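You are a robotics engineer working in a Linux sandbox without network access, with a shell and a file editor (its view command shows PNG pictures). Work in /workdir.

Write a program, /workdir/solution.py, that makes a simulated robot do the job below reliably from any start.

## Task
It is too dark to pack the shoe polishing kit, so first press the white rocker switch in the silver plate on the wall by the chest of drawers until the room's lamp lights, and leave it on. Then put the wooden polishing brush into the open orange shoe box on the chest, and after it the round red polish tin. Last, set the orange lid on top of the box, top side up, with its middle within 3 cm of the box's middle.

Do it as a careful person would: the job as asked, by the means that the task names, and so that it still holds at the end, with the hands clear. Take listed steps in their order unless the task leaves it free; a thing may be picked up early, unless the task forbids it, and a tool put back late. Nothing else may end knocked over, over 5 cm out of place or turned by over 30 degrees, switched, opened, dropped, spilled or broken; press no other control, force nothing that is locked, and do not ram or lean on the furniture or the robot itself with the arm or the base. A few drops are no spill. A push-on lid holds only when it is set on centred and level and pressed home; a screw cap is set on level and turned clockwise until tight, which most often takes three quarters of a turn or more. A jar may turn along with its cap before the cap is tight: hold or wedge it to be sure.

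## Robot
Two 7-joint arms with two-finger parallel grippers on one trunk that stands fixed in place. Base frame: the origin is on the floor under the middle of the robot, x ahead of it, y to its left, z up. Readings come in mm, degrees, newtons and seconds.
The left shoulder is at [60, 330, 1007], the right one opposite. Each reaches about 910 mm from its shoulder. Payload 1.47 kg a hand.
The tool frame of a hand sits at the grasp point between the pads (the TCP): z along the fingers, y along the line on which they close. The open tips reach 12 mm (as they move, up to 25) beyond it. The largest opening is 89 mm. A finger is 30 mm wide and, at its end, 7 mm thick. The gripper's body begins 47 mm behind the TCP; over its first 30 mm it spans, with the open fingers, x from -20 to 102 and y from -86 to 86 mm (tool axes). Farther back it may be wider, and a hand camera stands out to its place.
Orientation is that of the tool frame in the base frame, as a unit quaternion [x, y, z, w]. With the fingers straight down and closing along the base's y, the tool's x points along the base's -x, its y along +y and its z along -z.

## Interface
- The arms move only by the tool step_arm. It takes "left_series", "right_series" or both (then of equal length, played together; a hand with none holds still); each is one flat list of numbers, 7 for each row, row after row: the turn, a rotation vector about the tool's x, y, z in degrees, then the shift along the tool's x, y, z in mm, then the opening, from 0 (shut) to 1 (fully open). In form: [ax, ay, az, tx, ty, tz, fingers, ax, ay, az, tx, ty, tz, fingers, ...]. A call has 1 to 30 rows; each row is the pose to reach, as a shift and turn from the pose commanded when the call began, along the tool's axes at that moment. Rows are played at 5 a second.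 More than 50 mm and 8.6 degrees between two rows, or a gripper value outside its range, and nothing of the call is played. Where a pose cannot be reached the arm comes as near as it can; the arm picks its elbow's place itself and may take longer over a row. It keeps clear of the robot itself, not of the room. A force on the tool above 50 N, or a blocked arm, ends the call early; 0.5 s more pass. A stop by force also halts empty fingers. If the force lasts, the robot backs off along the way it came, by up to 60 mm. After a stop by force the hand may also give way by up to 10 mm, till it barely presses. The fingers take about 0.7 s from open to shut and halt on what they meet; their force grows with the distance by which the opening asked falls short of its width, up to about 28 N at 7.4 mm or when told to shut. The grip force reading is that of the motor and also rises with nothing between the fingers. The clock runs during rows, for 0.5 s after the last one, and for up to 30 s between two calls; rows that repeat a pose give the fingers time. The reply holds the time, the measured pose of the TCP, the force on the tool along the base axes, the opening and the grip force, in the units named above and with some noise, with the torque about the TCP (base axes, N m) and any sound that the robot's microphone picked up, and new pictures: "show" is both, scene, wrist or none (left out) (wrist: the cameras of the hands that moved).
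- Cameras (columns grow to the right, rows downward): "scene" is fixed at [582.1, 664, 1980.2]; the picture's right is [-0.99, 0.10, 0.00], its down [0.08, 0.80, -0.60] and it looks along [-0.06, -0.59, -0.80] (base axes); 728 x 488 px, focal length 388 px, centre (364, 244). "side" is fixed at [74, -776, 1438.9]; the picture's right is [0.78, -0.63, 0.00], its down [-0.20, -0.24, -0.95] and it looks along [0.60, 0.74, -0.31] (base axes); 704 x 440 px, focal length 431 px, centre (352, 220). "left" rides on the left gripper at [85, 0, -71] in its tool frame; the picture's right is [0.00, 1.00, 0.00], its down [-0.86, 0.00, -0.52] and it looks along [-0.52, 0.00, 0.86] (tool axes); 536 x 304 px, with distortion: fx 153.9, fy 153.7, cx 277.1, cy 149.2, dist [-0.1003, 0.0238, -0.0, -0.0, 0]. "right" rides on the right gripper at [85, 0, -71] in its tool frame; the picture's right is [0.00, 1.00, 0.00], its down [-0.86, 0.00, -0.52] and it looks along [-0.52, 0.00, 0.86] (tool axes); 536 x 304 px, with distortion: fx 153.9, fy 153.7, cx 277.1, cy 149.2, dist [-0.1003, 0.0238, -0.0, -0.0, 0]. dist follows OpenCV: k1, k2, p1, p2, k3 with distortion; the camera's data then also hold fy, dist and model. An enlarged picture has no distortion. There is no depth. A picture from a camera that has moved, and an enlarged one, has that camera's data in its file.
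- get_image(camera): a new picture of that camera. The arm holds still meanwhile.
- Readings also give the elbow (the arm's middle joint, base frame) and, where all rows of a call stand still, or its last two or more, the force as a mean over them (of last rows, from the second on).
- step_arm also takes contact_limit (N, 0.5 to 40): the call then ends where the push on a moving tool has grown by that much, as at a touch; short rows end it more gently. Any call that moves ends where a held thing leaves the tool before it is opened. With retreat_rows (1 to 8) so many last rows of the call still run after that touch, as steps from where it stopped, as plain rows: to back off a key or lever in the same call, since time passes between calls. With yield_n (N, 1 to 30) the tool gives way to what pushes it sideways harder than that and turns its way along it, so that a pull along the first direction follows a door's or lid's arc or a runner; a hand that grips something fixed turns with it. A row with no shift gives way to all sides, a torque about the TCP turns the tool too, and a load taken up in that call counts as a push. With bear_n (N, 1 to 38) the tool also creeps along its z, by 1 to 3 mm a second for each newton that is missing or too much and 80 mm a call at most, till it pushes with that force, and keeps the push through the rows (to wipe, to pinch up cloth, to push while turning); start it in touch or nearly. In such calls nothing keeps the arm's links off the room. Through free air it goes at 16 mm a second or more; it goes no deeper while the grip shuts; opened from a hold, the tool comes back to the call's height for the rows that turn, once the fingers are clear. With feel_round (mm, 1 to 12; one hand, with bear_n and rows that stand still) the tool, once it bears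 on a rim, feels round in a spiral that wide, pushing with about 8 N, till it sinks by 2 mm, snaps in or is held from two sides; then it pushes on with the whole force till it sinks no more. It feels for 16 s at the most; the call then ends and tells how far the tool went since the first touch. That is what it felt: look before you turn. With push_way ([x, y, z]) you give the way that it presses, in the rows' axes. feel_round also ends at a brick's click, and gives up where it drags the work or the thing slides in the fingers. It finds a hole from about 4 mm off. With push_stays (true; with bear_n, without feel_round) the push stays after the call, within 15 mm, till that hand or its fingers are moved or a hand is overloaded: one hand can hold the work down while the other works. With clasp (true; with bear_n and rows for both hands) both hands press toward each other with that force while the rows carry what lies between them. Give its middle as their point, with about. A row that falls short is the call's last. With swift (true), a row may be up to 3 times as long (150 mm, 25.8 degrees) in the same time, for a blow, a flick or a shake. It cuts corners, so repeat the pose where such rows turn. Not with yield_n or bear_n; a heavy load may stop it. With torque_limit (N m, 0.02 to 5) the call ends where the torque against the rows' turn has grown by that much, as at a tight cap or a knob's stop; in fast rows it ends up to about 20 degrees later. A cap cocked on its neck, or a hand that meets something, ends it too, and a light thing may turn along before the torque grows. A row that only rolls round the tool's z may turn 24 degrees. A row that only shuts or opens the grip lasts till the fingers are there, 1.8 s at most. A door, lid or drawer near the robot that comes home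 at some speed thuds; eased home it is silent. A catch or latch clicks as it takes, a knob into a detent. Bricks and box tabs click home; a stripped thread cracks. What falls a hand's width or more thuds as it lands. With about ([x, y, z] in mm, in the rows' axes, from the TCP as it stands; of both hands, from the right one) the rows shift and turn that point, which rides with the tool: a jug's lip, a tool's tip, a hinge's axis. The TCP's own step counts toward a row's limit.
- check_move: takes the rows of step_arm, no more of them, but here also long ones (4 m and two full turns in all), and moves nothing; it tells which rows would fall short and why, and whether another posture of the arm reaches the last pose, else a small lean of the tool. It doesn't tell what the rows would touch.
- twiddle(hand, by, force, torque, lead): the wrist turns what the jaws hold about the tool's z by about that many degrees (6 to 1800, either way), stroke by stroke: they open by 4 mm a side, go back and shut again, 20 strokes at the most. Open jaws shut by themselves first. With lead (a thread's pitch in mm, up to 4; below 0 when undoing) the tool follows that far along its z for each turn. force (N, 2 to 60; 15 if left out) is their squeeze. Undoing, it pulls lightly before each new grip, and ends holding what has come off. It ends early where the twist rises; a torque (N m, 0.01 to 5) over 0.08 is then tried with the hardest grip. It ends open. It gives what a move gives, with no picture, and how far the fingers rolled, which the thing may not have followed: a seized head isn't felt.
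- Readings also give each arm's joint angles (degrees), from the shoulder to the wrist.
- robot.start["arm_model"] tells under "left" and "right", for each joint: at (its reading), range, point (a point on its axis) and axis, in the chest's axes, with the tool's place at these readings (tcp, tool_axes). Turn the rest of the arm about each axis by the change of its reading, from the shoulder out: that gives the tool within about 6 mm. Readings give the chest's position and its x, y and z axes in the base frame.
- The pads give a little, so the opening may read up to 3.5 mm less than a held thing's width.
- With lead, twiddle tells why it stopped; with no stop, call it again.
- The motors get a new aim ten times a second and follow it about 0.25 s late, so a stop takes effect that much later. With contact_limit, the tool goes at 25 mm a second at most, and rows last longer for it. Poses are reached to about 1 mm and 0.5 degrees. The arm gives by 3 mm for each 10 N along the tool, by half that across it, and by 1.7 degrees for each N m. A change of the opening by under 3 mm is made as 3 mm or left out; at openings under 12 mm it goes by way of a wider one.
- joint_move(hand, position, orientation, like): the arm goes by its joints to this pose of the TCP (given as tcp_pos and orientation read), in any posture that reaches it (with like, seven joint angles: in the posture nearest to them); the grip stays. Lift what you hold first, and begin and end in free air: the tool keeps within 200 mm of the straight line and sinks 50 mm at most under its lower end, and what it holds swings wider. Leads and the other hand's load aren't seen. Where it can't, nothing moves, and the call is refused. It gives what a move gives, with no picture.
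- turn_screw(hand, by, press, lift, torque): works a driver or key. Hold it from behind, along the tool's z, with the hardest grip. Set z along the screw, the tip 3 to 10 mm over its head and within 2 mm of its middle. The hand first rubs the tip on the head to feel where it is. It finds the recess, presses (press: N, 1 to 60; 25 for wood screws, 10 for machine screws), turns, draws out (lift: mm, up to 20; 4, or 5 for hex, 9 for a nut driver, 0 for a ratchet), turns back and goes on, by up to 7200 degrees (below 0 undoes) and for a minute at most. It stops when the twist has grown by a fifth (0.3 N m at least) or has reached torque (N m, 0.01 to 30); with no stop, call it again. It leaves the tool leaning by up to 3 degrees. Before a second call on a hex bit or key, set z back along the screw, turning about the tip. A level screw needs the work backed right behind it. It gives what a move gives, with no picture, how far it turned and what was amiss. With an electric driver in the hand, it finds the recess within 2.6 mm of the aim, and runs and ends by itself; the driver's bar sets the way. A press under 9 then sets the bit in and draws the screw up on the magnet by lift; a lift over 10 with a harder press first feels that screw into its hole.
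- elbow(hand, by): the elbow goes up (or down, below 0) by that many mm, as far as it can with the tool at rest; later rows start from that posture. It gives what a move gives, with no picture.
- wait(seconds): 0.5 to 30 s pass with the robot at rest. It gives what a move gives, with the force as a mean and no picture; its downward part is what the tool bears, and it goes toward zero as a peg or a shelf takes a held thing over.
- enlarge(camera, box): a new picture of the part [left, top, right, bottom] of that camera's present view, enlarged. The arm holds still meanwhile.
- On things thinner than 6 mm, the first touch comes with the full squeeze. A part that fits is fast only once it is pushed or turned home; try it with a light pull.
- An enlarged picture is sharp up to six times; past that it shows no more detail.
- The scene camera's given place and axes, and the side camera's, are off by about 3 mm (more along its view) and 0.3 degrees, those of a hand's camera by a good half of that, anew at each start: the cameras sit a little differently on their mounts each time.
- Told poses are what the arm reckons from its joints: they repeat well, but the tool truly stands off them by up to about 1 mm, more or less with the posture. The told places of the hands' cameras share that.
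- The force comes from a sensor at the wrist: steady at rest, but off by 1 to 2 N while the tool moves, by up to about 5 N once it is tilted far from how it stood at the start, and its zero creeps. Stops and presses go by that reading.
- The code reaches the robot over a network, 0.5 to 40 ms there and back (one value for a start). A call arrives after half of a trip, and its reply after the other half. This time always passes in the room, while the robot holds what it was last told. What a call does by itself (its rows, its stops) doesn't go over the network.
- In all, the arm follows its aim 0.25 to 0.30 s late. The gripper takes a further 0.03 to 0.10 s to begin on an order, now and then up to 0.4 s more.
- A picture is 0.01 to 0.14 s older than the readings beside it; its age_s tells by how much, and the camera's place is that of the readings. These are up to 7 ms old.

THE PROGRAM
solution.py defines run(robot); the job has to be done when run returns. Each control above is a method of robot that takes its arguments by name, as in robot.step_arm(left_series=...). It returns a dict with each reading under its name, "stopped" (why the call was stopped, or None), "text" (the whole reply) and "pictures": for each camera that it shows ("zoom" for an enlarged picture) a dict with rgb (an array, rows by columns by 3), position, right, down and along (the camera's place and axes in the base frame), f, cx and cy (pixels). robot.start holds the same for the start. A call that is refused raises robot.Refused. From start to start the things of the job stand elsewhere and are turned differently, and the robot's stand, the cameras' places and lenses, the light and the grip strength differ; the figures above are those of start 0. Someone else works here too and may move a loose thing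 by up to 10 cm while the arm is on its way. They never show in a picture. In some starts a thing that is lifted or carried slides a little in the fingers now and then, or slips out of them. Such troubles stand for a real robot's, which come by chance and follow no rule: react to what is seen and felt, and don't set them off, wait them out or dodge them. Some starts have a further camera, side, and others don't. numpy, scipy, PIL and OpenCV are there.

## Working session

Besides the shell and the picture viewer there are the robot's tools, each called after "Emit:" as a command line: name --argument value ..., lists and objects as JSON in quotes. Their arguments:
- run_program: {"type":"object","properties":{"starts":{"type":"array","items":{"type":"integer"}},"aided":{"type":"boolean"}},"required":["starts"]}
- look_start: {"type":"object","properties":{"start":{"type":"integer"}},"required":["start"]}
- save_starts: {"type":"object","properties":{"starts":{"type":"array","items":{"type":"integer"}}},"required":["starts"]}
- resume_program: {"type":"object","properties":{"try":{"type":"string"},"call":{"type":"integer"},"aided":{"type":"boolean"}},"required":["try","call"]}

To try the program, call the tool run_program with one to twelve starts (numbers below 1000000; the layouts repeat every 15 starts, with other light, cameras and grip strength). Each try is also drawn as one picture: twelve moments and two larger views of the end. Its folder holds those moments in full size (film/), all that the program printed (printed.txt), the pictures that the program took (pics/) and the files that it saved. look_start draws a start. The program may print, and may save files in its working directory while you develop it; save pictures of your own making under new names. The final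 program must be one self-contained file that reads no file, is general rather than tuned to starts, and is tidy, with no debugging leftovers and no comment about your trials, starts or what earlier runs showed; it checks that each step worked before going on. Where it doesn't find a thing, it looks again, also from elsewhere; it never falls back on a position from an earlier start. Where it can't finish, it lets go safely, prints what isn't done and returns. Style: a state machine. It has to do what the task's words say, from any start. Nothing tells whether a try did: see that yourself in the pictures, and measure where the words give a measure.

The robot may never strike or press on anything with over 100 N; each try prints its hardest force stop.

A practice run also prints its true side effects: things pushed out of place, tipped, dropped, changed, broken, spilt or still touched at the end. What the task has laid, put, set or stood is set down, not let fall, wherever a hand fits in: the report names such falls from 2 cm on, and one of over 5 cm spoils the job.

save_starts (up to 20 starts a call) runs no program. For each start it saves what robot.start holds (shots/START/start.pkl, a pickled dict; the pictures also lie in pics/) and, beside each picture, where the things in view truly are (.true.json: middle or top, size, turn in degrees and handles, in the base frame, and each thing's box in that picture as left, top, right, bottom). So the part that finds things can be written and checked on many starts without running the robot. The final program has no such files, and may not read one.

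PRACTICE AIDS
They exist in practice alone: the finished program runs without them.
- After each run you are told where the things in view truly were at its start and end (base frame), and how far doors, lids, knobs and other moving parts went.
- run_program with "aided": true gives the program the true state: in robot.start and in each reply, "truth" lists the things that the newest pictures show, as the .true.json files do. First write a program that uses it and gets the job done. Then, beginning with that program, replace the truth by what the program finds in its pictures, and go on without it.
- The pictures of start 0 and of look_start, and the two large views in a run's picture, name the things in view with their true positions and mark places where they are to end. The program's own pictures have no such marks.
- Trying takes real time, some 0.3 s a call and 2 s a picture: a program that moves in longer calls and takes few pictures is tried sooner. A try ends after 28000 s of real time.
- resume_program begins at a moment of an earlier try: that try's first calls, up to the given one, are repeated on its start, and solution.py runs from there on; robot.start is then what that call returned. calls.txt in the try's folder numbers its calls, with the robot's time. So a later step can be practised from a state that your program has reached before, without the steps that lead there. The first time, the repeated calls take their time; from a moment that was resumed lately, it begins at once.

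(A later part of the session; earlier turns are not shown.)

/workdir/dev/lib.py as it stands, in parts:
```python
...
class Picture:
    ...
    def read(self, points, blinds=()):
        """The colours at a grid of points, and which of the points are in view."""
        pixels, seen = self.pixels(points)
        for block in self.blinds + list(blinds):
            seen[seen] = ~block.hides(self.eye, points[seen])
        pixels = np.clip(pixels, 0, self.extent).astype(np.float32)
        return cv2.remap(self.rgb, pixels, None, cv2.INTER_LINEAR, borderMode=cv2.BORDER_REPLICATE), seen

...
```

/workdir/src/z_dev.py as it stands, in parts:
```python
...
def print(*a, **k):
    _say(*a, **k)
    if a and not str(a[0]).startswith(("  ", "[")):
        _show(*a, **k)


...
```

Emit:
run_program --starts '[13,19,26,27,28,29,30,31,32,33,34,35]' --aided true

```text
start 13: the program ran to its end; ended at 269 s after 242 calls; force stops 0; side effects: none; picture: runs/042_start13/film.png
truly, at the start (base frame, mm): light switch rocker middle [686.0, -280.0, 1243.0], turned to -7.0 degrees (shut -7.0, open 7.0); black polishing brush middle [301.0, 9.0, 878.0], turned 74.0 degrees; shoe box middle [544.0, 80.0, 918.0], turned -180.0 degrees; sealed shoe polish tin middle [597.0, -161.0, 871.0], turned 81.0 degrees; box lid middle [545.0, 370.0, 878.0], turned 90.0 degrees
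truly, at the end (base frame, mm): light switch rocker middle [686.0, -280.0, 1243.0], turned to 7.0 degrees (shut -7.0, open 7.0); black polishing brush middle [597.0, 75.0, 882.0], turned 59.0 degrees; shoe box middle [509.0, 74.0, 918.0], turned -180.0 degrees; sealed shoe polish tin middle [453.0, 65.0, 875.0], turned 66.0 degrees; box lid middle [509.0, 74.0, 963.0], turned 0.0 degrees
truly, parts that move: light switch rocker turns from -7 (shut) to 7 (open) degrees: -7 at the start, -7 to 7 on the way, 7 at the end; top chest drawer slides from 0 (shut) to 313 (open) mm: 0 at the start, 0 to 0 on the way, 0 at the end; second chest drawer slides from 0 (shut) to 313 (open) mm: 0 at the start, 0 to 0 on the way, 0 at the end
The kit is packed.

start 19: the program ran to its end; ended at 242 s after 211 calls; force stops 0; side effects: none; picture: runs/042_start19/film.png
truly, at the start (base frame, mm): light switch rocker middle [786.0, -280.0, 1243.0], turned to -7.0 degrees (shut -7.0, open 7.0); black polishing brush middle [531.0, -73.0, 878.0], turned 12.0 degrees; shoe box middle [536.0, 80.0, 918.0], turned -180.0 degrees; sealed shoe polish tin middle [697.0, -156.0, 871.0], turned 85.0 degrees; box lid middle [536.0, 370.0, 878.0], turned 90.0 degrees
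truly, at the end (base frame, mm): light switch rocker middle [786.0, -280.0, 1243.0], turned to 7.0 degrees (shut -7.0, open 7.0); black polishing brush middle [464.0, 100.0, 882.0], turned 20.0 degrees; shoe box middle [529.0, 73.0, 918.0], turned 180.0 degrees; sealed shoe polish tin middle [556.0, 57.0, 875.0], turned 35.0 degrees; box lid middle [529.0, 73.0, 963.0], turned 0.0 degrees
truly, parts that move: light switch rocker turns from -7 (shut) to 7 (open) degrees: -7 at the start, -7 to 7 on the way, 7 at the end; top chest drawer slides from 0 (shut) to 313 (open) mm: 0 at the start, 0 to 0 on the way, 0 at the end; second chest drawer slides from 0 (shut) to 313 (open) mm: 0 at the start, 0 to 0 on the way, 0 at the end
The kit is packed.

start 26: the program ran to its end; ended at 230 s after 206 calls; force stops 0; side effects: none; picture: runs/042_start26/film.png
truly, at the start (base frame, mm): light switch rocker middle [736.0, -280.0, 1243.0], turned to -7.0 degrees (shut -7.0, open 7.0); black polishing brush middle [404.0, -139.0, 878.0], turned -22.0 degrees; shoe box middle [567.0, 80.0, 918.0], turned -180.0 degrees; sealed shoe polish tin middle [548.0, -86.0, 871.0], turned 160.0 degrees; box lid middle [567.0, 370.0, 878.0], turned 90.0 degrees
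truly, at the end (base frame, mm): light switch rocker middle [736.0, -280.0, 1243.0], turned to 7.0 degrees (shut -7.0, open 7.0); black polishing brush middle [493.0, 64.0, 882.0], turned 40.0 degrees; shoe box middle [559.0, 72.0, 918.0], turned 180.0 degrees; sealed shoe polish tin middle [638.0, 108.0, 875.0], turned 171.0 degrees; box lid middle [559.0, 73.0, 963.0], turned 0.0 degrees
truly, parts that move: light switch rocker turns from -7 (shut) to 7 (open) degrees: -7 at the start, -7 to 7 on the way, 7 at the end; top chest drawer slides from 0 (shut) to 313 (open) mm: 0 at the start, 0 to 0 on the way, 0 at the end; second chest drawer slides from 0 (shut) to 313 (open) mm: 0 at the start, 0 to 0 on the way, 0 at the end
The kit is packed.

start 27: the program ran to its end; ended at 253 s after 213 calls; force stops 0; side effects: none; picture: runs/042_start27/film.png
truly, at the start (base frame, mm): light switch rocker middle [736.0, -330.0, 1243.0], turned to -7.0 degrees (shut -7.0, open 7.0); black polishing brush middle [422.0, -177.0, 878.0], turned -131.0 degrees; shoe box middle [497.0, 30.0, 918.0], turned -180.0 degrees; sealed shoe polish tin middle [585.0, -211.0, 871.0], turned 69.0 degrees; box lid middle [497.0, 320.0, 878.0], turned 90.0 degrees
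truly, at the end (base frame, mm): light switch rocker middle [736.0, -330.0, 1243.0], turned to 7.0 degrees (shut -7.0, open 7.0); black polishing brush middle [429.0, 14.0, 882.0], turned -138.0 degrees; shoe box middle [492.0, 25.0, 918.0], turned 180.0 degrees; sealed shoe polish tin middle [536.0, 26.0, 875.0], turned -165.0 degrees; box lid middle [492.0, 24.0, 963.0], turned 0.0 degrees
truly, parts that move: light switch rocker turns from -7 (shut) to 7 (open) degrees: -7 at the start, -7 to 7 on the way, 7 at the end; top chest drawer slides from 0 (shut) to 313 (open) mm: 0 at the start, 0 to 0 on the way, 0 at the end; second chest drawer slides from 0 (shut) to 313 (open) mm: 0 at the start, 0 to 0 on the way, 0 at the end
The kit is packed.

start 28: the program ran to its end; ended at 261 s after 231 calls; force stops 0; side effects: none; picture: runs/042_start28/film.png
truly, at the start (base frame, mm): light switch rocker middle [686.0, -280.0, 1243.0], turned to -7.0 degrees (shut -7.0, open 7.0); black polishing brush middle [301.0, 9.0, 878.0], turned 74.0 degrees; shoe box middle [544.0, 80.0, 918.0], turned -180.0 degrees; sealed shoe polish tin middle [597.0, -161.0, 871.0], turned 81.0 degrees; box lid middle [545.0, 370.0, 878.0], turned 90.0 degrees
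truly, at the end (base frame, mm): light switch rocker middle [686.0, -280.0, 1243.0], turned to 7.0 degrees (shut -7.0, open 7.0); black polishing brush middle [443.0, 77.0, 882.0], turned 40.0 degrees; shoe box middle [508.0, 74.0, 918.0], turned -180.0 degrees; sealed shoe polish tin middle [570.0, 95.0, 875.0], turned 101.0 degrees; box lid middle [508.0, 74.0, 963.0], turned 0.0 degrees
truly, parts that move: light switch rocker turns from -7 (shut) to 7 (open) degrees: -7 at the start, -7 to 7 on the way, 7 at the end; top chest drawer slides from 0 (shut) to 313 (open) mm: 0 at the start, 0 to 0 on the way, 0 at the end; second chest drawer slides from 0 (shut) to 313 (open) mm: 0 at the start, 0 to 0 on the way, 0 at the end
The kit is packed.

start 29: the program ran to its end; ended at 238 s after 207 calls; force stops 0; side effects: none; picture: runs/042_start29/film.png
truly, at the start (base frame, mm): light switch rocker middle [736.0, -330.0, 1243.0], turned to -7.0 degrees (shut -7.0, open 7.0); black polishing brush middle [419.0, -215.0, 878.0], turned 4.0 degrees; shoe box middle [521.0, 16.0, 918.0], turned -11.0 degrees; sealed shoe polish tin middle [704.0, -179.0, 871.0], turned 167.0 degrees; box lid middle [578.0, 320.0, 878.0], turned 90.0 degrees
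truly, at the end (base frame, mm): light switch rocker middle [736.0, -330.0, 1243.0], turned to 7.0 degrees (shut -7.0, open 7.0); black polishing brush middle [448.0, 16.0, 882.0], turned 29.0 degrees; shoe box middle [512.0, 11.0, 918.0], turned -12.0 degrees; sealed shoe polish tin middle [556.0, 3.0, 875.0], turned 156.0 degrees; box lid middle [512.0, 10.0, 963.0], turned -11.0 degrees
truly, parts that move: light switch rocker turns from -7 (shut) to 7 (open) degrees: -7 at the start, -7 to 7 on the way, 7 at the end; top chest drawer slides from 0 (shut) to 313 (open) mm: 0 at the start, 0 to 0 on the way, 0 at the end; second chest drawer slides from 0 (shut) to 313 (open) mm: 0 at the start, 0 to 0 on the way, 0 at the end
The kit is packed.

start 30: the program ran to its end; ended at 253 s after 225 calls; force stops 0; side effects: none; picture: runs/042_start30/film.png
truly, at the start (base frame, mm): light switch rocker middle [786.0, -330.0, 1243.0], turned to -7.0 degrees (shut -7.0, open 7.0); black polishing brush middle [427.0, -156.0, 878.0], turned 146.0 degrees; shoe box middle [622.0, 30.0, 918.0], turned -180.0 degrees; sealed shoe polish tin middle [664.0, -157.0, 871.0], turned 142.0 degrees; box lid middle [622.0, 320.0, 878.0], turned 90.0 degrees
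truly, at the end (base frame, mm): light switch rocker middle [786.0, -330.0, 1243.0], turned to 7.0 degrees (shut -7.0, open 7.0); black polishing brush middle [550.0, 13.0, 882.0], turned -149.0 degrees; shoe box middle [613.0, 21.0, 918.0], turned -180.0 degrees; sealed shoe polish tin middle [674.0, 51.0, 875.0], turned -177.0 degrees; box lid middle [613.0, 21.0, 963.0], turned 0.0 degrees
truly, parts that move: light switch rocker turns from -7 (shut) to 7 (open) degrees: -7 at the start, -7 to 7 on the way, 7 at the end; top chest drawer slides from 0 (shut) to 313 (open) mm: 0 at the start, 0 to 0 on the way, 0 at the end; second chest drawer slides from 0 (shut) to 313 (open) mm: 0 at the start, 0 to 0 on the way, 0 at the end
The kit is packed.

start 31: the program ran to its end; ended at 230 s after 206 calls; force stops 0; side effects: none; picture: runs/042_start31/film.png
truly, at the start (base frame, mm): light switch rocker middle [686.0, -330.0, 1243.0], turned to -7.0 degrees (shut -7.0, open 7.0); black polishing brush middle [437.0, -212.0, 878.0], turned 161.0 degrees; shoe box middle [467.0, 16.0, 918.0], turned -167.0 degrees; sealed shoe polish tin middle [646.0, -210.0, 871.0], turned -145.0 degrees; box lid middle [512.0, 320.0, 878.0], turned 90.0 degrees
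truly, at the end (base frame, mm): light switch rocker middle [686.0, -330.0, 1243.0], turned to 7.0 degrees (shut -7.0, open 7.0); black polishing brush middle [401.0, -15.0, 882.0], turned -137.0 degrees; shoe box middle [460.0, 7.0, 918.0], turned -167.0 degrees; sealed shoe polish tin middle [526.0, 41.0, 875.0], turned -142.0 degrees; box lid middle [460.0, 7.0, 963.0], turned 13.0 degrees
truly, parts that move: light switch rocker turns from -7 (shut) to 7 (open) degrees: -7 at the start, -7 to 7 on the way, 7 at the end; top chest drawer slides from 0 (shut) to 313 (open) mm: 0 at the start, 0 to 0 on the way, 0 at the end; second chest drawer slides from 0 (shut) to 313 (open) mm: 0 at the start, 0 to 0 on the way, 0 at the end
The kit is packed.

start 32: the program ran to its end; ended at 253 s after 225 calls; force stops 0; side effects: none; picture: runs/042_start32/film.png
truly, at the start (base frame, mm): light switch rocker middle [786.0, -280.0, 1243.0], turned to -7.0 degrees (shut -7.0, open 7.0); black polishing brush middle [594.0, -119.0, 878.0], turned -82.0 degrees; shoe box middle [631.0, 80.0, 918.0], turned -180.0 degrees; sealed shoe polish tin middle [739.0, -97.0, 871.0], turned -129.0 degrees; box lid middle [631.0, 370.0, 878.0], turned 90.0 degrees
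truly, at the end (base frame, mm): light switch rocker middle [786.0, -280.0, 1243.0], turned to 7.0 degrees (shut -7.0, open 7.0); black polishing brush middle [548.0, 76.0, 882.0], turned 40.0 degrees; shoe box middle [611.0, 75.0, 918.0], turned -180.0 degrees; sealed shoe polish tin middle [693.0, 94.0, 875.0], turned -138.0 degrees; box lid middle [611.0, 75.0, 963.0], turned 0.0 degrees
truly, parts that move: light switch rocker turns from -7 (shut) to 7 (open) degrees: -7 at the start, -7 to 7 on the way, 7 at the end; top chest drawer slides from 0 (shut) to 313 (open) mm: 0 at the start, 0 to 0 on the way, 0 at the end; second chest drawer slides from 0 (shut) to 313 (open) mm: 0 at the start, 0 to 0 on the way, 0 at the end
The kit is packed.

start 33: the program ran to its end; ended at 253 s after 225 calls; force stops 0; side effects: none; picture: runs/042_start33/film.png
truly, at the start (base frame, mm): light switch rocker middle [786.0, -280.0, 1243.0], turned to -7.0 degrees (shut -7.0, open 7.0); black polishing brush middle [426.0, 100.0, 878.0], turned 78.0 degrees; shoe box middle [635.0, 86.0, 918.0], turned 179.0 degrees; sealed shoe polish tin middle [714.0, -119.0, 871.0], turned 26.0 degrees; box lid middle [598.0, 370.0, 878.0], turned 90.0 degrees
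truly, at the end (base frame, mm): light switch rocker middle [786.0, -280.0, 1243.0], turned to 7.0 degrees (shut -7.0, open 7.0); black polishing brush middle [681.0, 86.0, 882.0], turned 50.0 degrees; shoe box middle [610.0, 78.0, 918.0], turned 179.0 degrees; sealed shoe polish tin middle [566.0, 94.0, 875.0], turned 15.0 degrees; box lid middle [610.0, 78.0, 963.0], turned -1.0 degrees
truly, parts that move: light switch rocker turns from -7 (shut) to 7 (open) degrees: -7 at the start, -7 to 7 on the way, 7 at the end; top chest drawer slides from 0 (shut) to 313 (open) mm: 0 at the start, 0 to 0 on the way, 0 at the end; second chest drawer slides from 0 (shut) to 313 (open) mm: 0 at the start, 0 to 0 on the way, 0 at the end
The kit is packed.

start 34: the program ran to its end; ended at 244 s after 208 calls; force stops 0; side effects: none; picture: runs/042_start34/film.png
truly, at the start (base frame, mm): light switch rocker middle [786.0, -280.0, 1243.0], turned to -7.0 degrees (shut -7.0, open 7.0); black polishing brush middle [531.0, -73.0, 878.0], turned 12.0 degrees; shoe box middle [536.0, 80.0, 918.0], turned 180.0 degrees; sealed shoe polish tin middle [697.0, -156.0, 871.0], turned 85.0 degrees; box lid middle [536.0, 370.0, 878.0], turned 90.0 degrees
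truly, at the end (base frame, mm): light switch rocker middle [786.0, -280.0, 1243.0], turned to 7.0 degrees (shut -7.0, open 7.0); black polishing brush middle [610.0, 73.0, 882.0], turned -60.0 degrees; shoe box middle [528.0, 72.0, 918.0], turned -180.0 degrees; sealed shoe polish tin middle [510.0, 89.0, 875.0], turned 100.0 degrees; box lid middle [528.0, 72.0, 963.0], turned 0.0 degrees
truly, parts that move: light switch rocker turns from -7 (shut) to 7 (open) degrees: -7 at the start, -7 to 7 on the way, 7 at the end; top chest drawer slides from 0 (shut) to 313 (open) mm: 0 at the start, 0 to 0 on the way, 0 at the end; second chest drawer slides from 0 (shut) to 313 (open) mm: 0 at the start, 0 to 0 on the way, 0 at the end
The kit is packed.

start 35: the program ran to its end; ended at 227 s after 207 calls; force stops 0; side effects: none; picture: runs/042_start35/film.png
truly, at the start (base frame, mm): light switch rocker middle [736.0, -330.0, 1243.0], turned to -7.0 degrees (shut -7.0, open 7.0); black polishing brush middle [391.0, -196.0, 878.0], turned -132.0 degrees; shoe box middle [541.0, 14.0, 918.0], turned -3.0 degrees; sealed shoe polish tin middle [536.0, -214.0, 871.0], turned 113.0 degrees; box lid middle [550.0, 320.0, 878.0], turned 90.0 degrees
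truly, at the end (base frame, mm): light switch rocker middle [736.0, -330.0, 1243.0], turned to 7.0 degrees (shut -7.0, open 7.0); black polishing brush middle [469.0, 1.0, 882.0], turned -144.0 degrees; shoe box middle [533.0, 8.0, 918.0], turned -4.0 degrees; sealed shoe polish tin middle [596.0, 21.0, 875.0], turned 129.0 degrees; box lid middle [533.0, 7.0, 963.0], turned -4.0 degrees
truly, parts that move: light switch rocker turns from -7 (shut) to 7 (open) degrees: -7 at the start, -7 to 7 on the way, 7 at the end; top chest drawer slides from 0 (shut) to 313 (open) mm: 0 at the start, 0 to 0 on the way, 0 at the end; second chest drawer slides from 0 (shut) to 313 (open) mm: 0 at the start, 0 to 0 on the way, 0 at the end
The kit is packed.
```

```bash
cd /workdir && cat > tr.py <<'EOF'
import sys,re,glob,numpy as np
for r in sorted(sum((glob.glob(f'runs/{p}_*') for p in sys.argv[1:]),[])):
    L=open(r+'/log.txt').read().splitlines(); last={}; ev=[]; state='start'; seq=[]
    for l in L:
        m=re.match(r'  > (\w+) -> (\w+) \[',l)
        if m and m[1] not in('next_goal','approach','choose','lid_sag','covered_box_has_moved'): state=m[2]; seq.append(state)
        if l.startswith('Trying'): ev.append('('+l.split(': ')[1][:38]+')')
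        for k,c,y,t in re.findall(r'(\w+) (\[[^\]]*\]) (-?[\d.]+)(?: TILT (\d+))?;',l):
            c=np.array(eval(c))
            if k in last:
                d=c-last[k][0]
                inbox='box' in last and k in('brush','tin') and np.all(np.abs(c-last['box'][0])[:2]<[150,90]) 
                if abs(d[2])<1.5 and c[2]<920 and np.linalg.norm(d)>(30 if k=='box' else 14) and not inbox: ev.append(f'{k} moved {d[:2].astype(int).tolist()} @{state}')
                if t and int(t)>3 and t!=last[k][1]: ev.append(f'{k} tilt {t} @{state}')
            last[k]=(c,t)
    extra={s:seq.count(s) for s in('reach_item','pinch_lid','seat_lid','return_lid','rake') if seq.count(s)>{'reach_item':2,'return_lid':0,'rake':0}.get(s,1)}
    if ev or extra: print(r[5:],'; '.join(ev[:7]),extra or '')
EOF
python tr.py 021 025 027 042
```

```text
021_start0 brush moved [-101, -246] @lay_lid; box moved [-102, -240] @lay_lid; (the left hand has no clear way.); (the left hand has no clear way.); (the left hand has no clear way.); (the left hand has no clear way.); (the left hand has no clear way.) 
021_start10 (the fingers missed the tin.); tin moved [5, 72] @find_item; (there is no clear way to put the tin d); (there is no clear way to put the tin d); (there is no clear way to put the tin d); (there is no clear way to put the tin d) {'reach_item': 3}
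021_start3 (the fingers touched something on their); box moved [-13, -58] @find_item {'reach_item': 3}
021_start9 (the right hand has no clear way.); (the right hand has no clear way.); (the right hand has no clear way.); (the right hand has no clear way.); (the right hand has no clear way.); (the right hand has no clear way.); (the right hand has no clear way.) 
025_start0 (the lid slipped out of the fingers.); lid tilt 13 @pinch_lid; lid tilt 11 @pinch_lid; lid tilt 10 @carry_lid {'pinch_lid': 11}
025_start11 brush moved [8, 70] @take_item {'reach_item': 3}
025_start12 (the brush slipped out of the fingers.); brush moved [-15, 1] @find_item {'reach_item': 3, 'pinch_lid': 3}
025_start13 lid tilt 25 @pinch_lid; lid tilt 21 @pinch_lid; lid tilt 25 @pinch_lid; (it found no way there; nothing moved.); lid tilt 25 @pinch_lid; lid tilt 25 @pinch_lid; lid tilt 11 @pinch_lid {'pinch_lid': 13}
025_start14 (the fingers missed the tin.); tin moved [-72, 7] @find_item {'reach_item': 3, 'pinch_lid': 4}
025_start4 tin moved [42, 35] @take_item {'reach_item': 3, 'pinch_lid': 9}
025_start5  {'pinch_lid': 2}
025_start6 tin moved [42, 23] @take_item; tin moved [39, 22] @take_item {'reach_item': 4}
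025_start7 tin moved [63, 10] @take_item; tin moved [26, 4] @take_item; (the tin slipped out of the fingers.) {'reach_item': 5, 'pinch_lid': 7}
025_start8 (the tin slipped out of the fingers.) {'reach_item': 3}
025_start9 (the brush slipped out of the fingers.); brush tilt 79 @find_item; (the brush is no longer to be seen wher); (the brush is no longer to be seen wher); (the brush is no longer to be seen wher); (the brush is no longer to be seen wher); (the brush is no longer to be seen wher) {'reach_item': 8}
027_start13 tin moved [25, 44] @take_item; lid tilt 12 @pinch_lid; brush moved [-144, -271] @carry_lid; box moved [-137, -230] @carry_lid; lid tilt 6 @carry_lid; (the lid did not come to lie on anythin); lid tilt 4 @carry_lid {'reach_item': 3}
027_start16 (the tin slipped out of the fingers.); tin moved [-27, -10] @find_item; lid tilt 8 @pinch_lid {'reach_item': 3, 'pinch_lid': 2}
027_start18 brush tilt 4 @stow_item; tin moved [-62, 26] @take_item; lid tilt 25 @pinch_lid {'reach_item': 3, 'pinch_lid': 2}
027_start19 (the brush slipped out of the fingers.); brush tilt 79 @find_item; (there is no clear way to take the brus); (there is no clear way to take the brus); (there is no clear way to take the brus); (there is no clear way to take the brus); (there is no clear way to take the brus) {'reach_item': 8}
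027_start21 brush moved [22, 21] @take_item {'reach_item': 3}
027_start23 tin moved [-47, 26] @take_item {'reach_item': 3}
027_start24 brush moved [-47, 44] @take_item {'reach_item': 3}
027_start25 lid tilt 21 @pinch_lid {'pinch_lid': 2}
027_start9 brush moved [-75, 51] @take_item {'reach_item': 3}
042_start13 brush moved [20, 96] @take_item; brush tilt 11 @stow_item {'reach_item': 3}
042_start30 tin moved [40, -18] @take_item; tin moved [23, -10] @take_item {'reach_item': 4}
```

```bash
cd /workdir && cat build.sh && wc -l src/*.py && ls && cat src/a_head.py src/b_geo.py src/c_things.py
```

```text
#!/bin/sh
# ./build.sh            final file
# ./build.sh dev [x.py] with logging, and an optional extra piece
cd /workdir/src; cat a_head.py b_geo.py c_things.py d_vision.py e_plan.py f_arms.py g_job.py > ../solution.py; cp ../solution.py ../dev/lib.py
if [ "$1" = dev ]; then cat z_dev.py >> ../solution.py; [ -n "$2" ] && cat ../dev/$2 >> ../solution.py; fi
python -m py_compile ../solution.py
   33 src/a_head.py
  167 src/b_geo.py
  167 src/c_things.py
  165 src/d_vision.py
  257 src/e_plan.py
  348 src/f_arms.py
  360 src/g_job.py
  106 src/z_dev.py
 1603 total
__pycache__
build.sh
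dev
ed.py
lg.sh
m.png
m2.png
mm.py
mont.py
ov.py
pic.py
pics
runs
shots
solution.py
src
src_v1
st.sh
start0
tr.py
util.py
v_box.png
v_box_z.png
v_brush_z.png
v_lid_z.png
v_over.png
v_sw1.png
v_sw1_z.png
v_sw2_z.png
v_tin_z.png
"""Switch on the lamp, pack the brush and the tin into the shoe box and close the box with its lid.

Lengths are in mm and angles in degrees, in the robot's base frame. The robot faces the wall.
"""
from collections import Counter
from contextlib import suppress
from dataclasses import dataclass, field, replace
from functools import lru_cache
from itertools import product
from typing import Callable

import cv2
import numpy as np
from scipy.ndimage import gaussian_filter1d
from scipy.optimize import least_squares
from scipy.spatial.transform import Rotation

AHEAD, LEFT, UP = np.eye(3)
HANDS = ("right", "left")
SIDE = {"left": 1.0, "right": -1.0}
OTHER = {"left": "right", "right": "left"}
AMPLE_ROOM = 14.0
LEAST_ROOM = 4.0


class Setback(Exception):
    """A step did not work; the job goes on from a fresh look."""


class NoWay(Setback):
    """A hand cannot get to its place by straight moves."""


# ---------------------------------------------------------------- geometry

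def unit(vector):
    return np.asarray(vector, float) / np.linalg.norm(vector)


def wrap(angle, period=360):
    return (angle + period / 2) % period - period / 2


def turned(rotation_vector):
    return Rotation.from_rotvec(rotation_vector, degrees=True).as_matrix()


def azimuth(vector):
    return float(np.degrees(np.arctan2(vector[1], vector[0])))


def heading(angle):
    return np.array([np.cos(np.radians(angle)), np.sin(np.radians(angle)), 0.0])


def attitude(spin, swing_x=0.0, swing_y=0.0):
    """Tool axes: fingers down and camera ahead, then swung toward x and y, then spun about the vertical."""
    return turned(spin * UP) @ turned([swing_y, -swing_x, 0]) @ np.diag([1.0, -1.0, -1.0])


def attitude_angles(axes):
    """The inverse of `attitude`."""
    fingers = axes[:, 2]
    level = max(np.hypot(*fingers[:2]), 1e-9)
    swing = fingers * [1, 1, 0] / level * np.degrees(np.arctan2(level, -fingers[2]))
    spin = azimuth(turned([-swing[1], swing[0], 0]) @ axes[:, 0])
    return np.array([spin, *(swing @ turned(spin * UP))[:2]])


@dataclass(frozen=True, eq=False)
class Pose:
    at: np.ndarray
    axes: np.ndarray = field(default_factory=lambda: np.eye(3))

    @classmethod
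    def level(cls, x, y, z, yaw=0.0):
        return cls(np.array([x, y, z], float), turned(yaw * UP))

    @property
    def yaw(self):
        return azimuth(self.axes[:, 0])

    def place(self, points):
        return np.asarray(points) @ self.axes.T + self.at

    def local(self, points):
        return (points - self.at) @ self.axes

    def inverse(self):
        return Pose(-self.at @ self.axes, self.axes.T)

    def shifted(self, shift):
        return Pose(self.at + shift, self.axes)

    def at_height(self, z):
        return self.shifted((z - self.at[2]) * UP)

    def is_near(self, other, distance, angle):
        miss = self.inverse() @ other
        return np.linalg.norm(miss.at) < distance and np.trace(miss.axes) > 1 + 2 * np.cos(np.radians(angle))

    def __matmul__(self, other):
        return Pose(self.place(other.at), self.axes @ other.axes)


@dataclass(frozen=True, eq=False)
class Block:
    """A cuboid whose edges along its own z are rounded by `radius`."""
    pose: Pose
    size: np.ndarray
    radius: float = 0.0

    @classmethod
    def between(cls, *spans):
        spans = np.array(spans, float)
        return cls(Pose(spans.mean(1)), np.abs(spans[:, 1] - spans[:, 0]))

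    @property
    def at(self):
        return self.pose.at

    @property
    def top(self):
        return self.at[2] + self.size[2] / 2

    @property
    def bottom(self):
        return self.at[2] - self.size[2] / 2

    @property
    def corners(self):
        """The corners of the top face."""
        return self.pose.place(self.size / 2 * list(product((1, -1), (1, -1), [1])))

    def moved(self, motion):
        return replace(self, pose=motion @ self.pose)

    def shifted(self, shift):
        return replace(self, pose=self.pose.shifted(shift))

    def widened(self, margin):
        return replace(self, size=self.size + [2 * margin, 2 * margin, 0])

    def distance_from_above(self, points):
        beyond = np.abs(self.pose.local(points)[..., :2]) - self.size[:2] / 2 + self.radius
        x, y = beyond[..., 0], beyond[..., 1]
        return np.hypot(np.maximum(x, 0), np.maximum(y, 0)) + np.minimum(np.maximum(x, y), 0) - self.radius

    def distance(self, points):
        aside = self.distance_from_above(points)
        over = np.abs((points - self.at) @ self.pose.axes[:, 2]) - self.size[2] / 2
        return np.hypot(np.maximum(aside, 0), np.maximum(over, 0)) + np.minimum(np.maximum(aside, over), 0)

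    def hides(self, eye, points):
        start = self.pose.local(eye)
        run = self.pose.local(points) - start
        run[np.abs(run) < 1e-6] = 1e-6
        one, other = (-self.size / 2 - start) / run, (self.size / 2 - start) / run
        return np.maximum(np.minimum(one, other).max(-1), 0) < np.minimum(np.maximum(one, other).min(-1), 1)

    def outline(self, step):
        """Points round the top face, with their outward normals."""
        half = self.size[:2] / 2 - self.radius
        points, normals = [], []
        for quarter in range(4):
            out, along = heading(90 * quarter), heading(90 * quarter + 90)
            depth, extent = half[quarter % 2], half[1 - quarter % 2]
            for offset in np.linspace(-extent, extent, int(np.ceil(2 * extent / step)) + 1):
                points.append(out * (depth + self.radius) + along * offset)
                normals.append(out)
            for angle in np.linspace(0, 90, int(1.6 * self.radius / step) + 2)[1:-1]:
                normals.append(heading(90 * quarter + angle))
                points.append(out * depth + along * extent + normals[-1] * self.radius)
        return self.pose.place(points + UP * self.size[2] / 2), np.array(normals) @ self.pose.axes.T

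    def frame_points(self, step=34):
        """Points along all edges, to stand for the block in tests of clearance."""
        ring = self.outline(step)[0]
        corners = self.corners if self.radius == 0 else ring
        down = -self.pose.axes[:, 2] * self.size[2]
        shares = np.linspace(0, 1, int(np.ceil(self.size[2] / step)) + 1)[1:-1]
        points = np.vstack([ring, ring + down] + [corners + share * down for share in shares])
        return np.unique(points.round(3), axis=0)


def clearances(points, shifts, blocks):
    """For each level shift of the points, their least distance from upright blocks, up to AMPLE_ROOM."""
    least = np.full(len(shifts), AMPLE_ROOM)
    spread = np.linalg.norm(shifts, axis=1).max()
    for block in blocks:
        near = points[(points[:, 2] < block.top + AMPLE_ROOM) & (block.distance(points) < spread + AMPLE_ROOM)]
        if len(near):
            least = np.minimum(least, block.distance(near + shifts[:, None]).min(1))
    return least


def clearance(points, blocks):
    return float(clearances(points, np.zeros((1, 3)), blocks)[0])


# ---------------------------------------------------------------- the things and the gripper

def ramp(values, zero, one):
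    return np.clip((values - zero) / (one - zero), 0, 1)


def orange(warmth, yellowness, _lightness):
    return ramp(yellowness, 0.4, 0.65) * ramp(warmth, 0.25, 0.45)


def tan(warmth, yellowness, _lightness):
    return ramp(yellowness - 0.55 * warmth, 0.0, 0.09) * ramp(warmth, 0.05, 0.12) * ramp(warmth, 0.42, 0.3)


def red(warmth, yellowness, _lightness):
    return ramp(warmth - yellowness, 0.3, 0.55)


def brown(warmth, yellowness, _lightness):
    return ramp(warmth, 0.08, 0.18) * ramp(warmth, 0.55, 0.4) * ramp(yellowness - 0.55 * warmth, 0.06, -0.01)


def grey(warmth, yellowness, _lightness):
    return ramp(np.abs(warmth), 0.16, 0.08) * ramp(np.abs(yellowness), 0.2, 0.12)


def black(warmth, yellowness, lightness):
    return grey(warmth, yellowness, lightness) * ramp(lightness, -0.9, -1.3)


def tan_or_black(*colour):
    return np.maximum(tan(*colour), black(*colour))


def lighter_than_around(_warmth, _yellowness, lightness):
    return ramp(lightness - cv2.blur(lightness, (21, 21)), -0.08, 0.08)


def darker_than_around(_warmth, _yellowness, lightness):
    return ramp(lightness - cv2.blur(lightness, (31, 31)), -0.2, -0.45)


@dataclass(frozen=True)
class Kind:
    """What a thing looks like. Its colour reaches `skirt` down its sides; an open thing has a `rim`.

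    A sighting counts from a quality of `least_quality` on. The outline of a `tumbled` thing is known only roughly.
    """
    name: str
    size: tuple
    radius: float
    colour: Callable
    skirt: float
    rim: float = 0.0
    least_quality: float = 0.27
    tumbled: bool = False

    def block(self, x, y, top, yaw):
        return Block(Pose.level(x, y, top - self.size[2] / 2, yaw), np.array(self.size, float), self.radius)


BRUSH = Kind("brush", (150, 46, 37), 6, tan, skirt=16)
TIN = Kind("tin", (74, 74, 22), 37, red, skirt=9)
LID = Kind("lid", (319, 199, 36), 0, orange, skirt=36)
BOX = Kind("box", (311, 191, 116), 0, tan, skirt=0, rim=3)
CHEST = Kind("chest", (413, 690, 860), 0, brown, skirt=0, least_quality=0.15)
BRUSH_ON_CARD = replace(BRUSH, colour=lighter_than_around, skirt=0, least_quality=0.5)
BRUSH_TUMBLED = replace(BRUSH, size=(149, 41, 41), colour=tan_or_black, skirt=41, tumbled=True)
BRISTLES_ASIDE = replace(BRUSH_ON_CARD, size=(143, 16, 37), colour=darker_than_around, tumbled=True)
BRISTLES_UP = replace(BRISTLES_ASIDE, size=(143, 38, 37), skirt=16, least_quality=0.4)
TIN_TUMBLED = replace(TIN, size=(70, 70, 22), radius=35, colour=grey, tumbled=True)
BOX_FROM_OUTSIDE = replace(BOX, colour=orange, skirt=BOX.size[2], rim=0)
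LOOKS_ON_CHEST = {BRUSH: (BRUSH, BRUSH_TUMBLED), TIN: (TIN, TIN_TUMBLED)}
LOOKS_IN_BOX = {BRUSH: (BRUSH_ON_CARD, BRISTLES_ASIDE, BRISTLES_UP), TIN: (TIN, TIN_TUMBLED)}
CARD = 3.0
SEATED_RISE = 5.0
LID_SWEEP = 202.0
LID_SAG_PER_WIDTH = 48.0
MOST_LID_SAG = 25.0
PLATE_SIZE = (84, 84)
ROCKER_SIZE = (44, 58)
LEAST_ROCKER_SCORE = 0.035
SURE_QUALITY = 0.6

FULL_OPENING = 88.8
PINCH_OPENING = 66
CAMERA_MOUNT = Pose(np.array([85.0, 0.0, -71.0]), turned([0, -31.1, 0]) @ turned(90 * UP))


def fingertip(width):
    """How far the fingertips reach beyond the TCP at an opening."""
    return float(np.interp(width, [0, 30, 46, 58, 74, 89], [24.4, 24.8, 23.2, 21.3, 17.4, 12.0]))


def gripper_blocks(width):
    """The hand and the wrist in the tool frame."""
    tip = fingertip(width)
    knuckle_out, knuckle_back = (np.interp(width, [0, 58, 89], run) for run in ([51, 76, 86], [-37, -53, -67]))
    blocks = [Block.between((-22, 29), (-51, 51), (-100, -47)),
              Block.between((-38, 38), (-55, 55), (-175, -100)),
              Block.between((-57, -33), (-17, 17), (-118, -80)),
              Block.between((29, 73), (-15, 15), (-110, -80)),
              Block.between((73, 111), (-20, 20), (-97, -65)),
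              replace(Block.between((-48, 48), (-48, 48), (-295, -175)), radius=48)]
    for side in (1, -1):
        pad = side * width / 2
        blocks += [Block.between((-16, 16), (pad, pad + side * 7), (tip - 11, tip)),
                   Block.between((-16, 16), (pad, pad + side * 13), (tip - 40, tip - 11)),
                   Block.between((-16, 16), (pad, pad + side * 27), (tip - 58, tip - 36)),
                   Block.between((-8, 8), (pad, pad + side * 34), (tip - 68, tip - 53)),
                   Block.between((-8, 8), (pad, side * knuckle_out), (knuckle_back - 12, knuckle_back + 7))]
    return blocks


@lru_cache(maxsize=None)
def gripper_points(width):
    return np.vstack([block.frame_points() for block in gripper_blocks(width)])


def box_walls(box, thickness):
    """The box's four walls, as thick as wanted outward from their inner faces."""
    length, width = box.size[:2] / 2 - CARD
    height = box.size[2] / 2
    walls = []
    for side in (1, -1):
        walls += [Block.between((side * length, side * (length + thickness)),
                                (-width - thickness, width + thickness), (-height, height)),
                  Block.between((-length, length), (side * width, side * (width + thickness)), (-height, height))]
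    return [wall.moved(box.pose) for wall in walls]


@dataclass
class Room:
    """What has been seen of the room so far."""
    wall: float = 5000.0
    things: dict = field(default_factory=dict)

    @property
    def table(self):
        return self.things[CHEST].top if CHEST in self.things else float(CHEST.size[2])

    @property
    def chest_end(self):
        """The y of the chest's left end, beyond which a bench stands at the wall."""
        return self.things[CHEST].at[1] + CHEST.size[1] / 2

    def wall_gap(self, block):
        return self.wall - block.corners[:, 0].max()

    def in_box(self, block):
        box = self.things[BOX]
        return box.distance_from_above(block.at) < 0 and block.bottom < box.top - 10

    def obstacles(self, without=(), from_inside=False):
        """What a hand has to stay clear of. Work inside the box treats all beyond its walls as solid."""
        blocks = [Block.between((self.wall, self.wall + 500), (-2000, 2000), (0, 2500))]
        for kind, block in self.things.items():
            if kind is CHEST:
                backrest = Block.between((self.wall - 148, self.wall), (self.chest_end + 105, 2000), (0, 925))
                blocks += [block.shifted(-10 * UP), backrest]
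            elif kind is BOX and from_inside:
                blocks += box_walls(block, 80)
            elif kind not in without:
                blocks.append(block)
        return blocks
```

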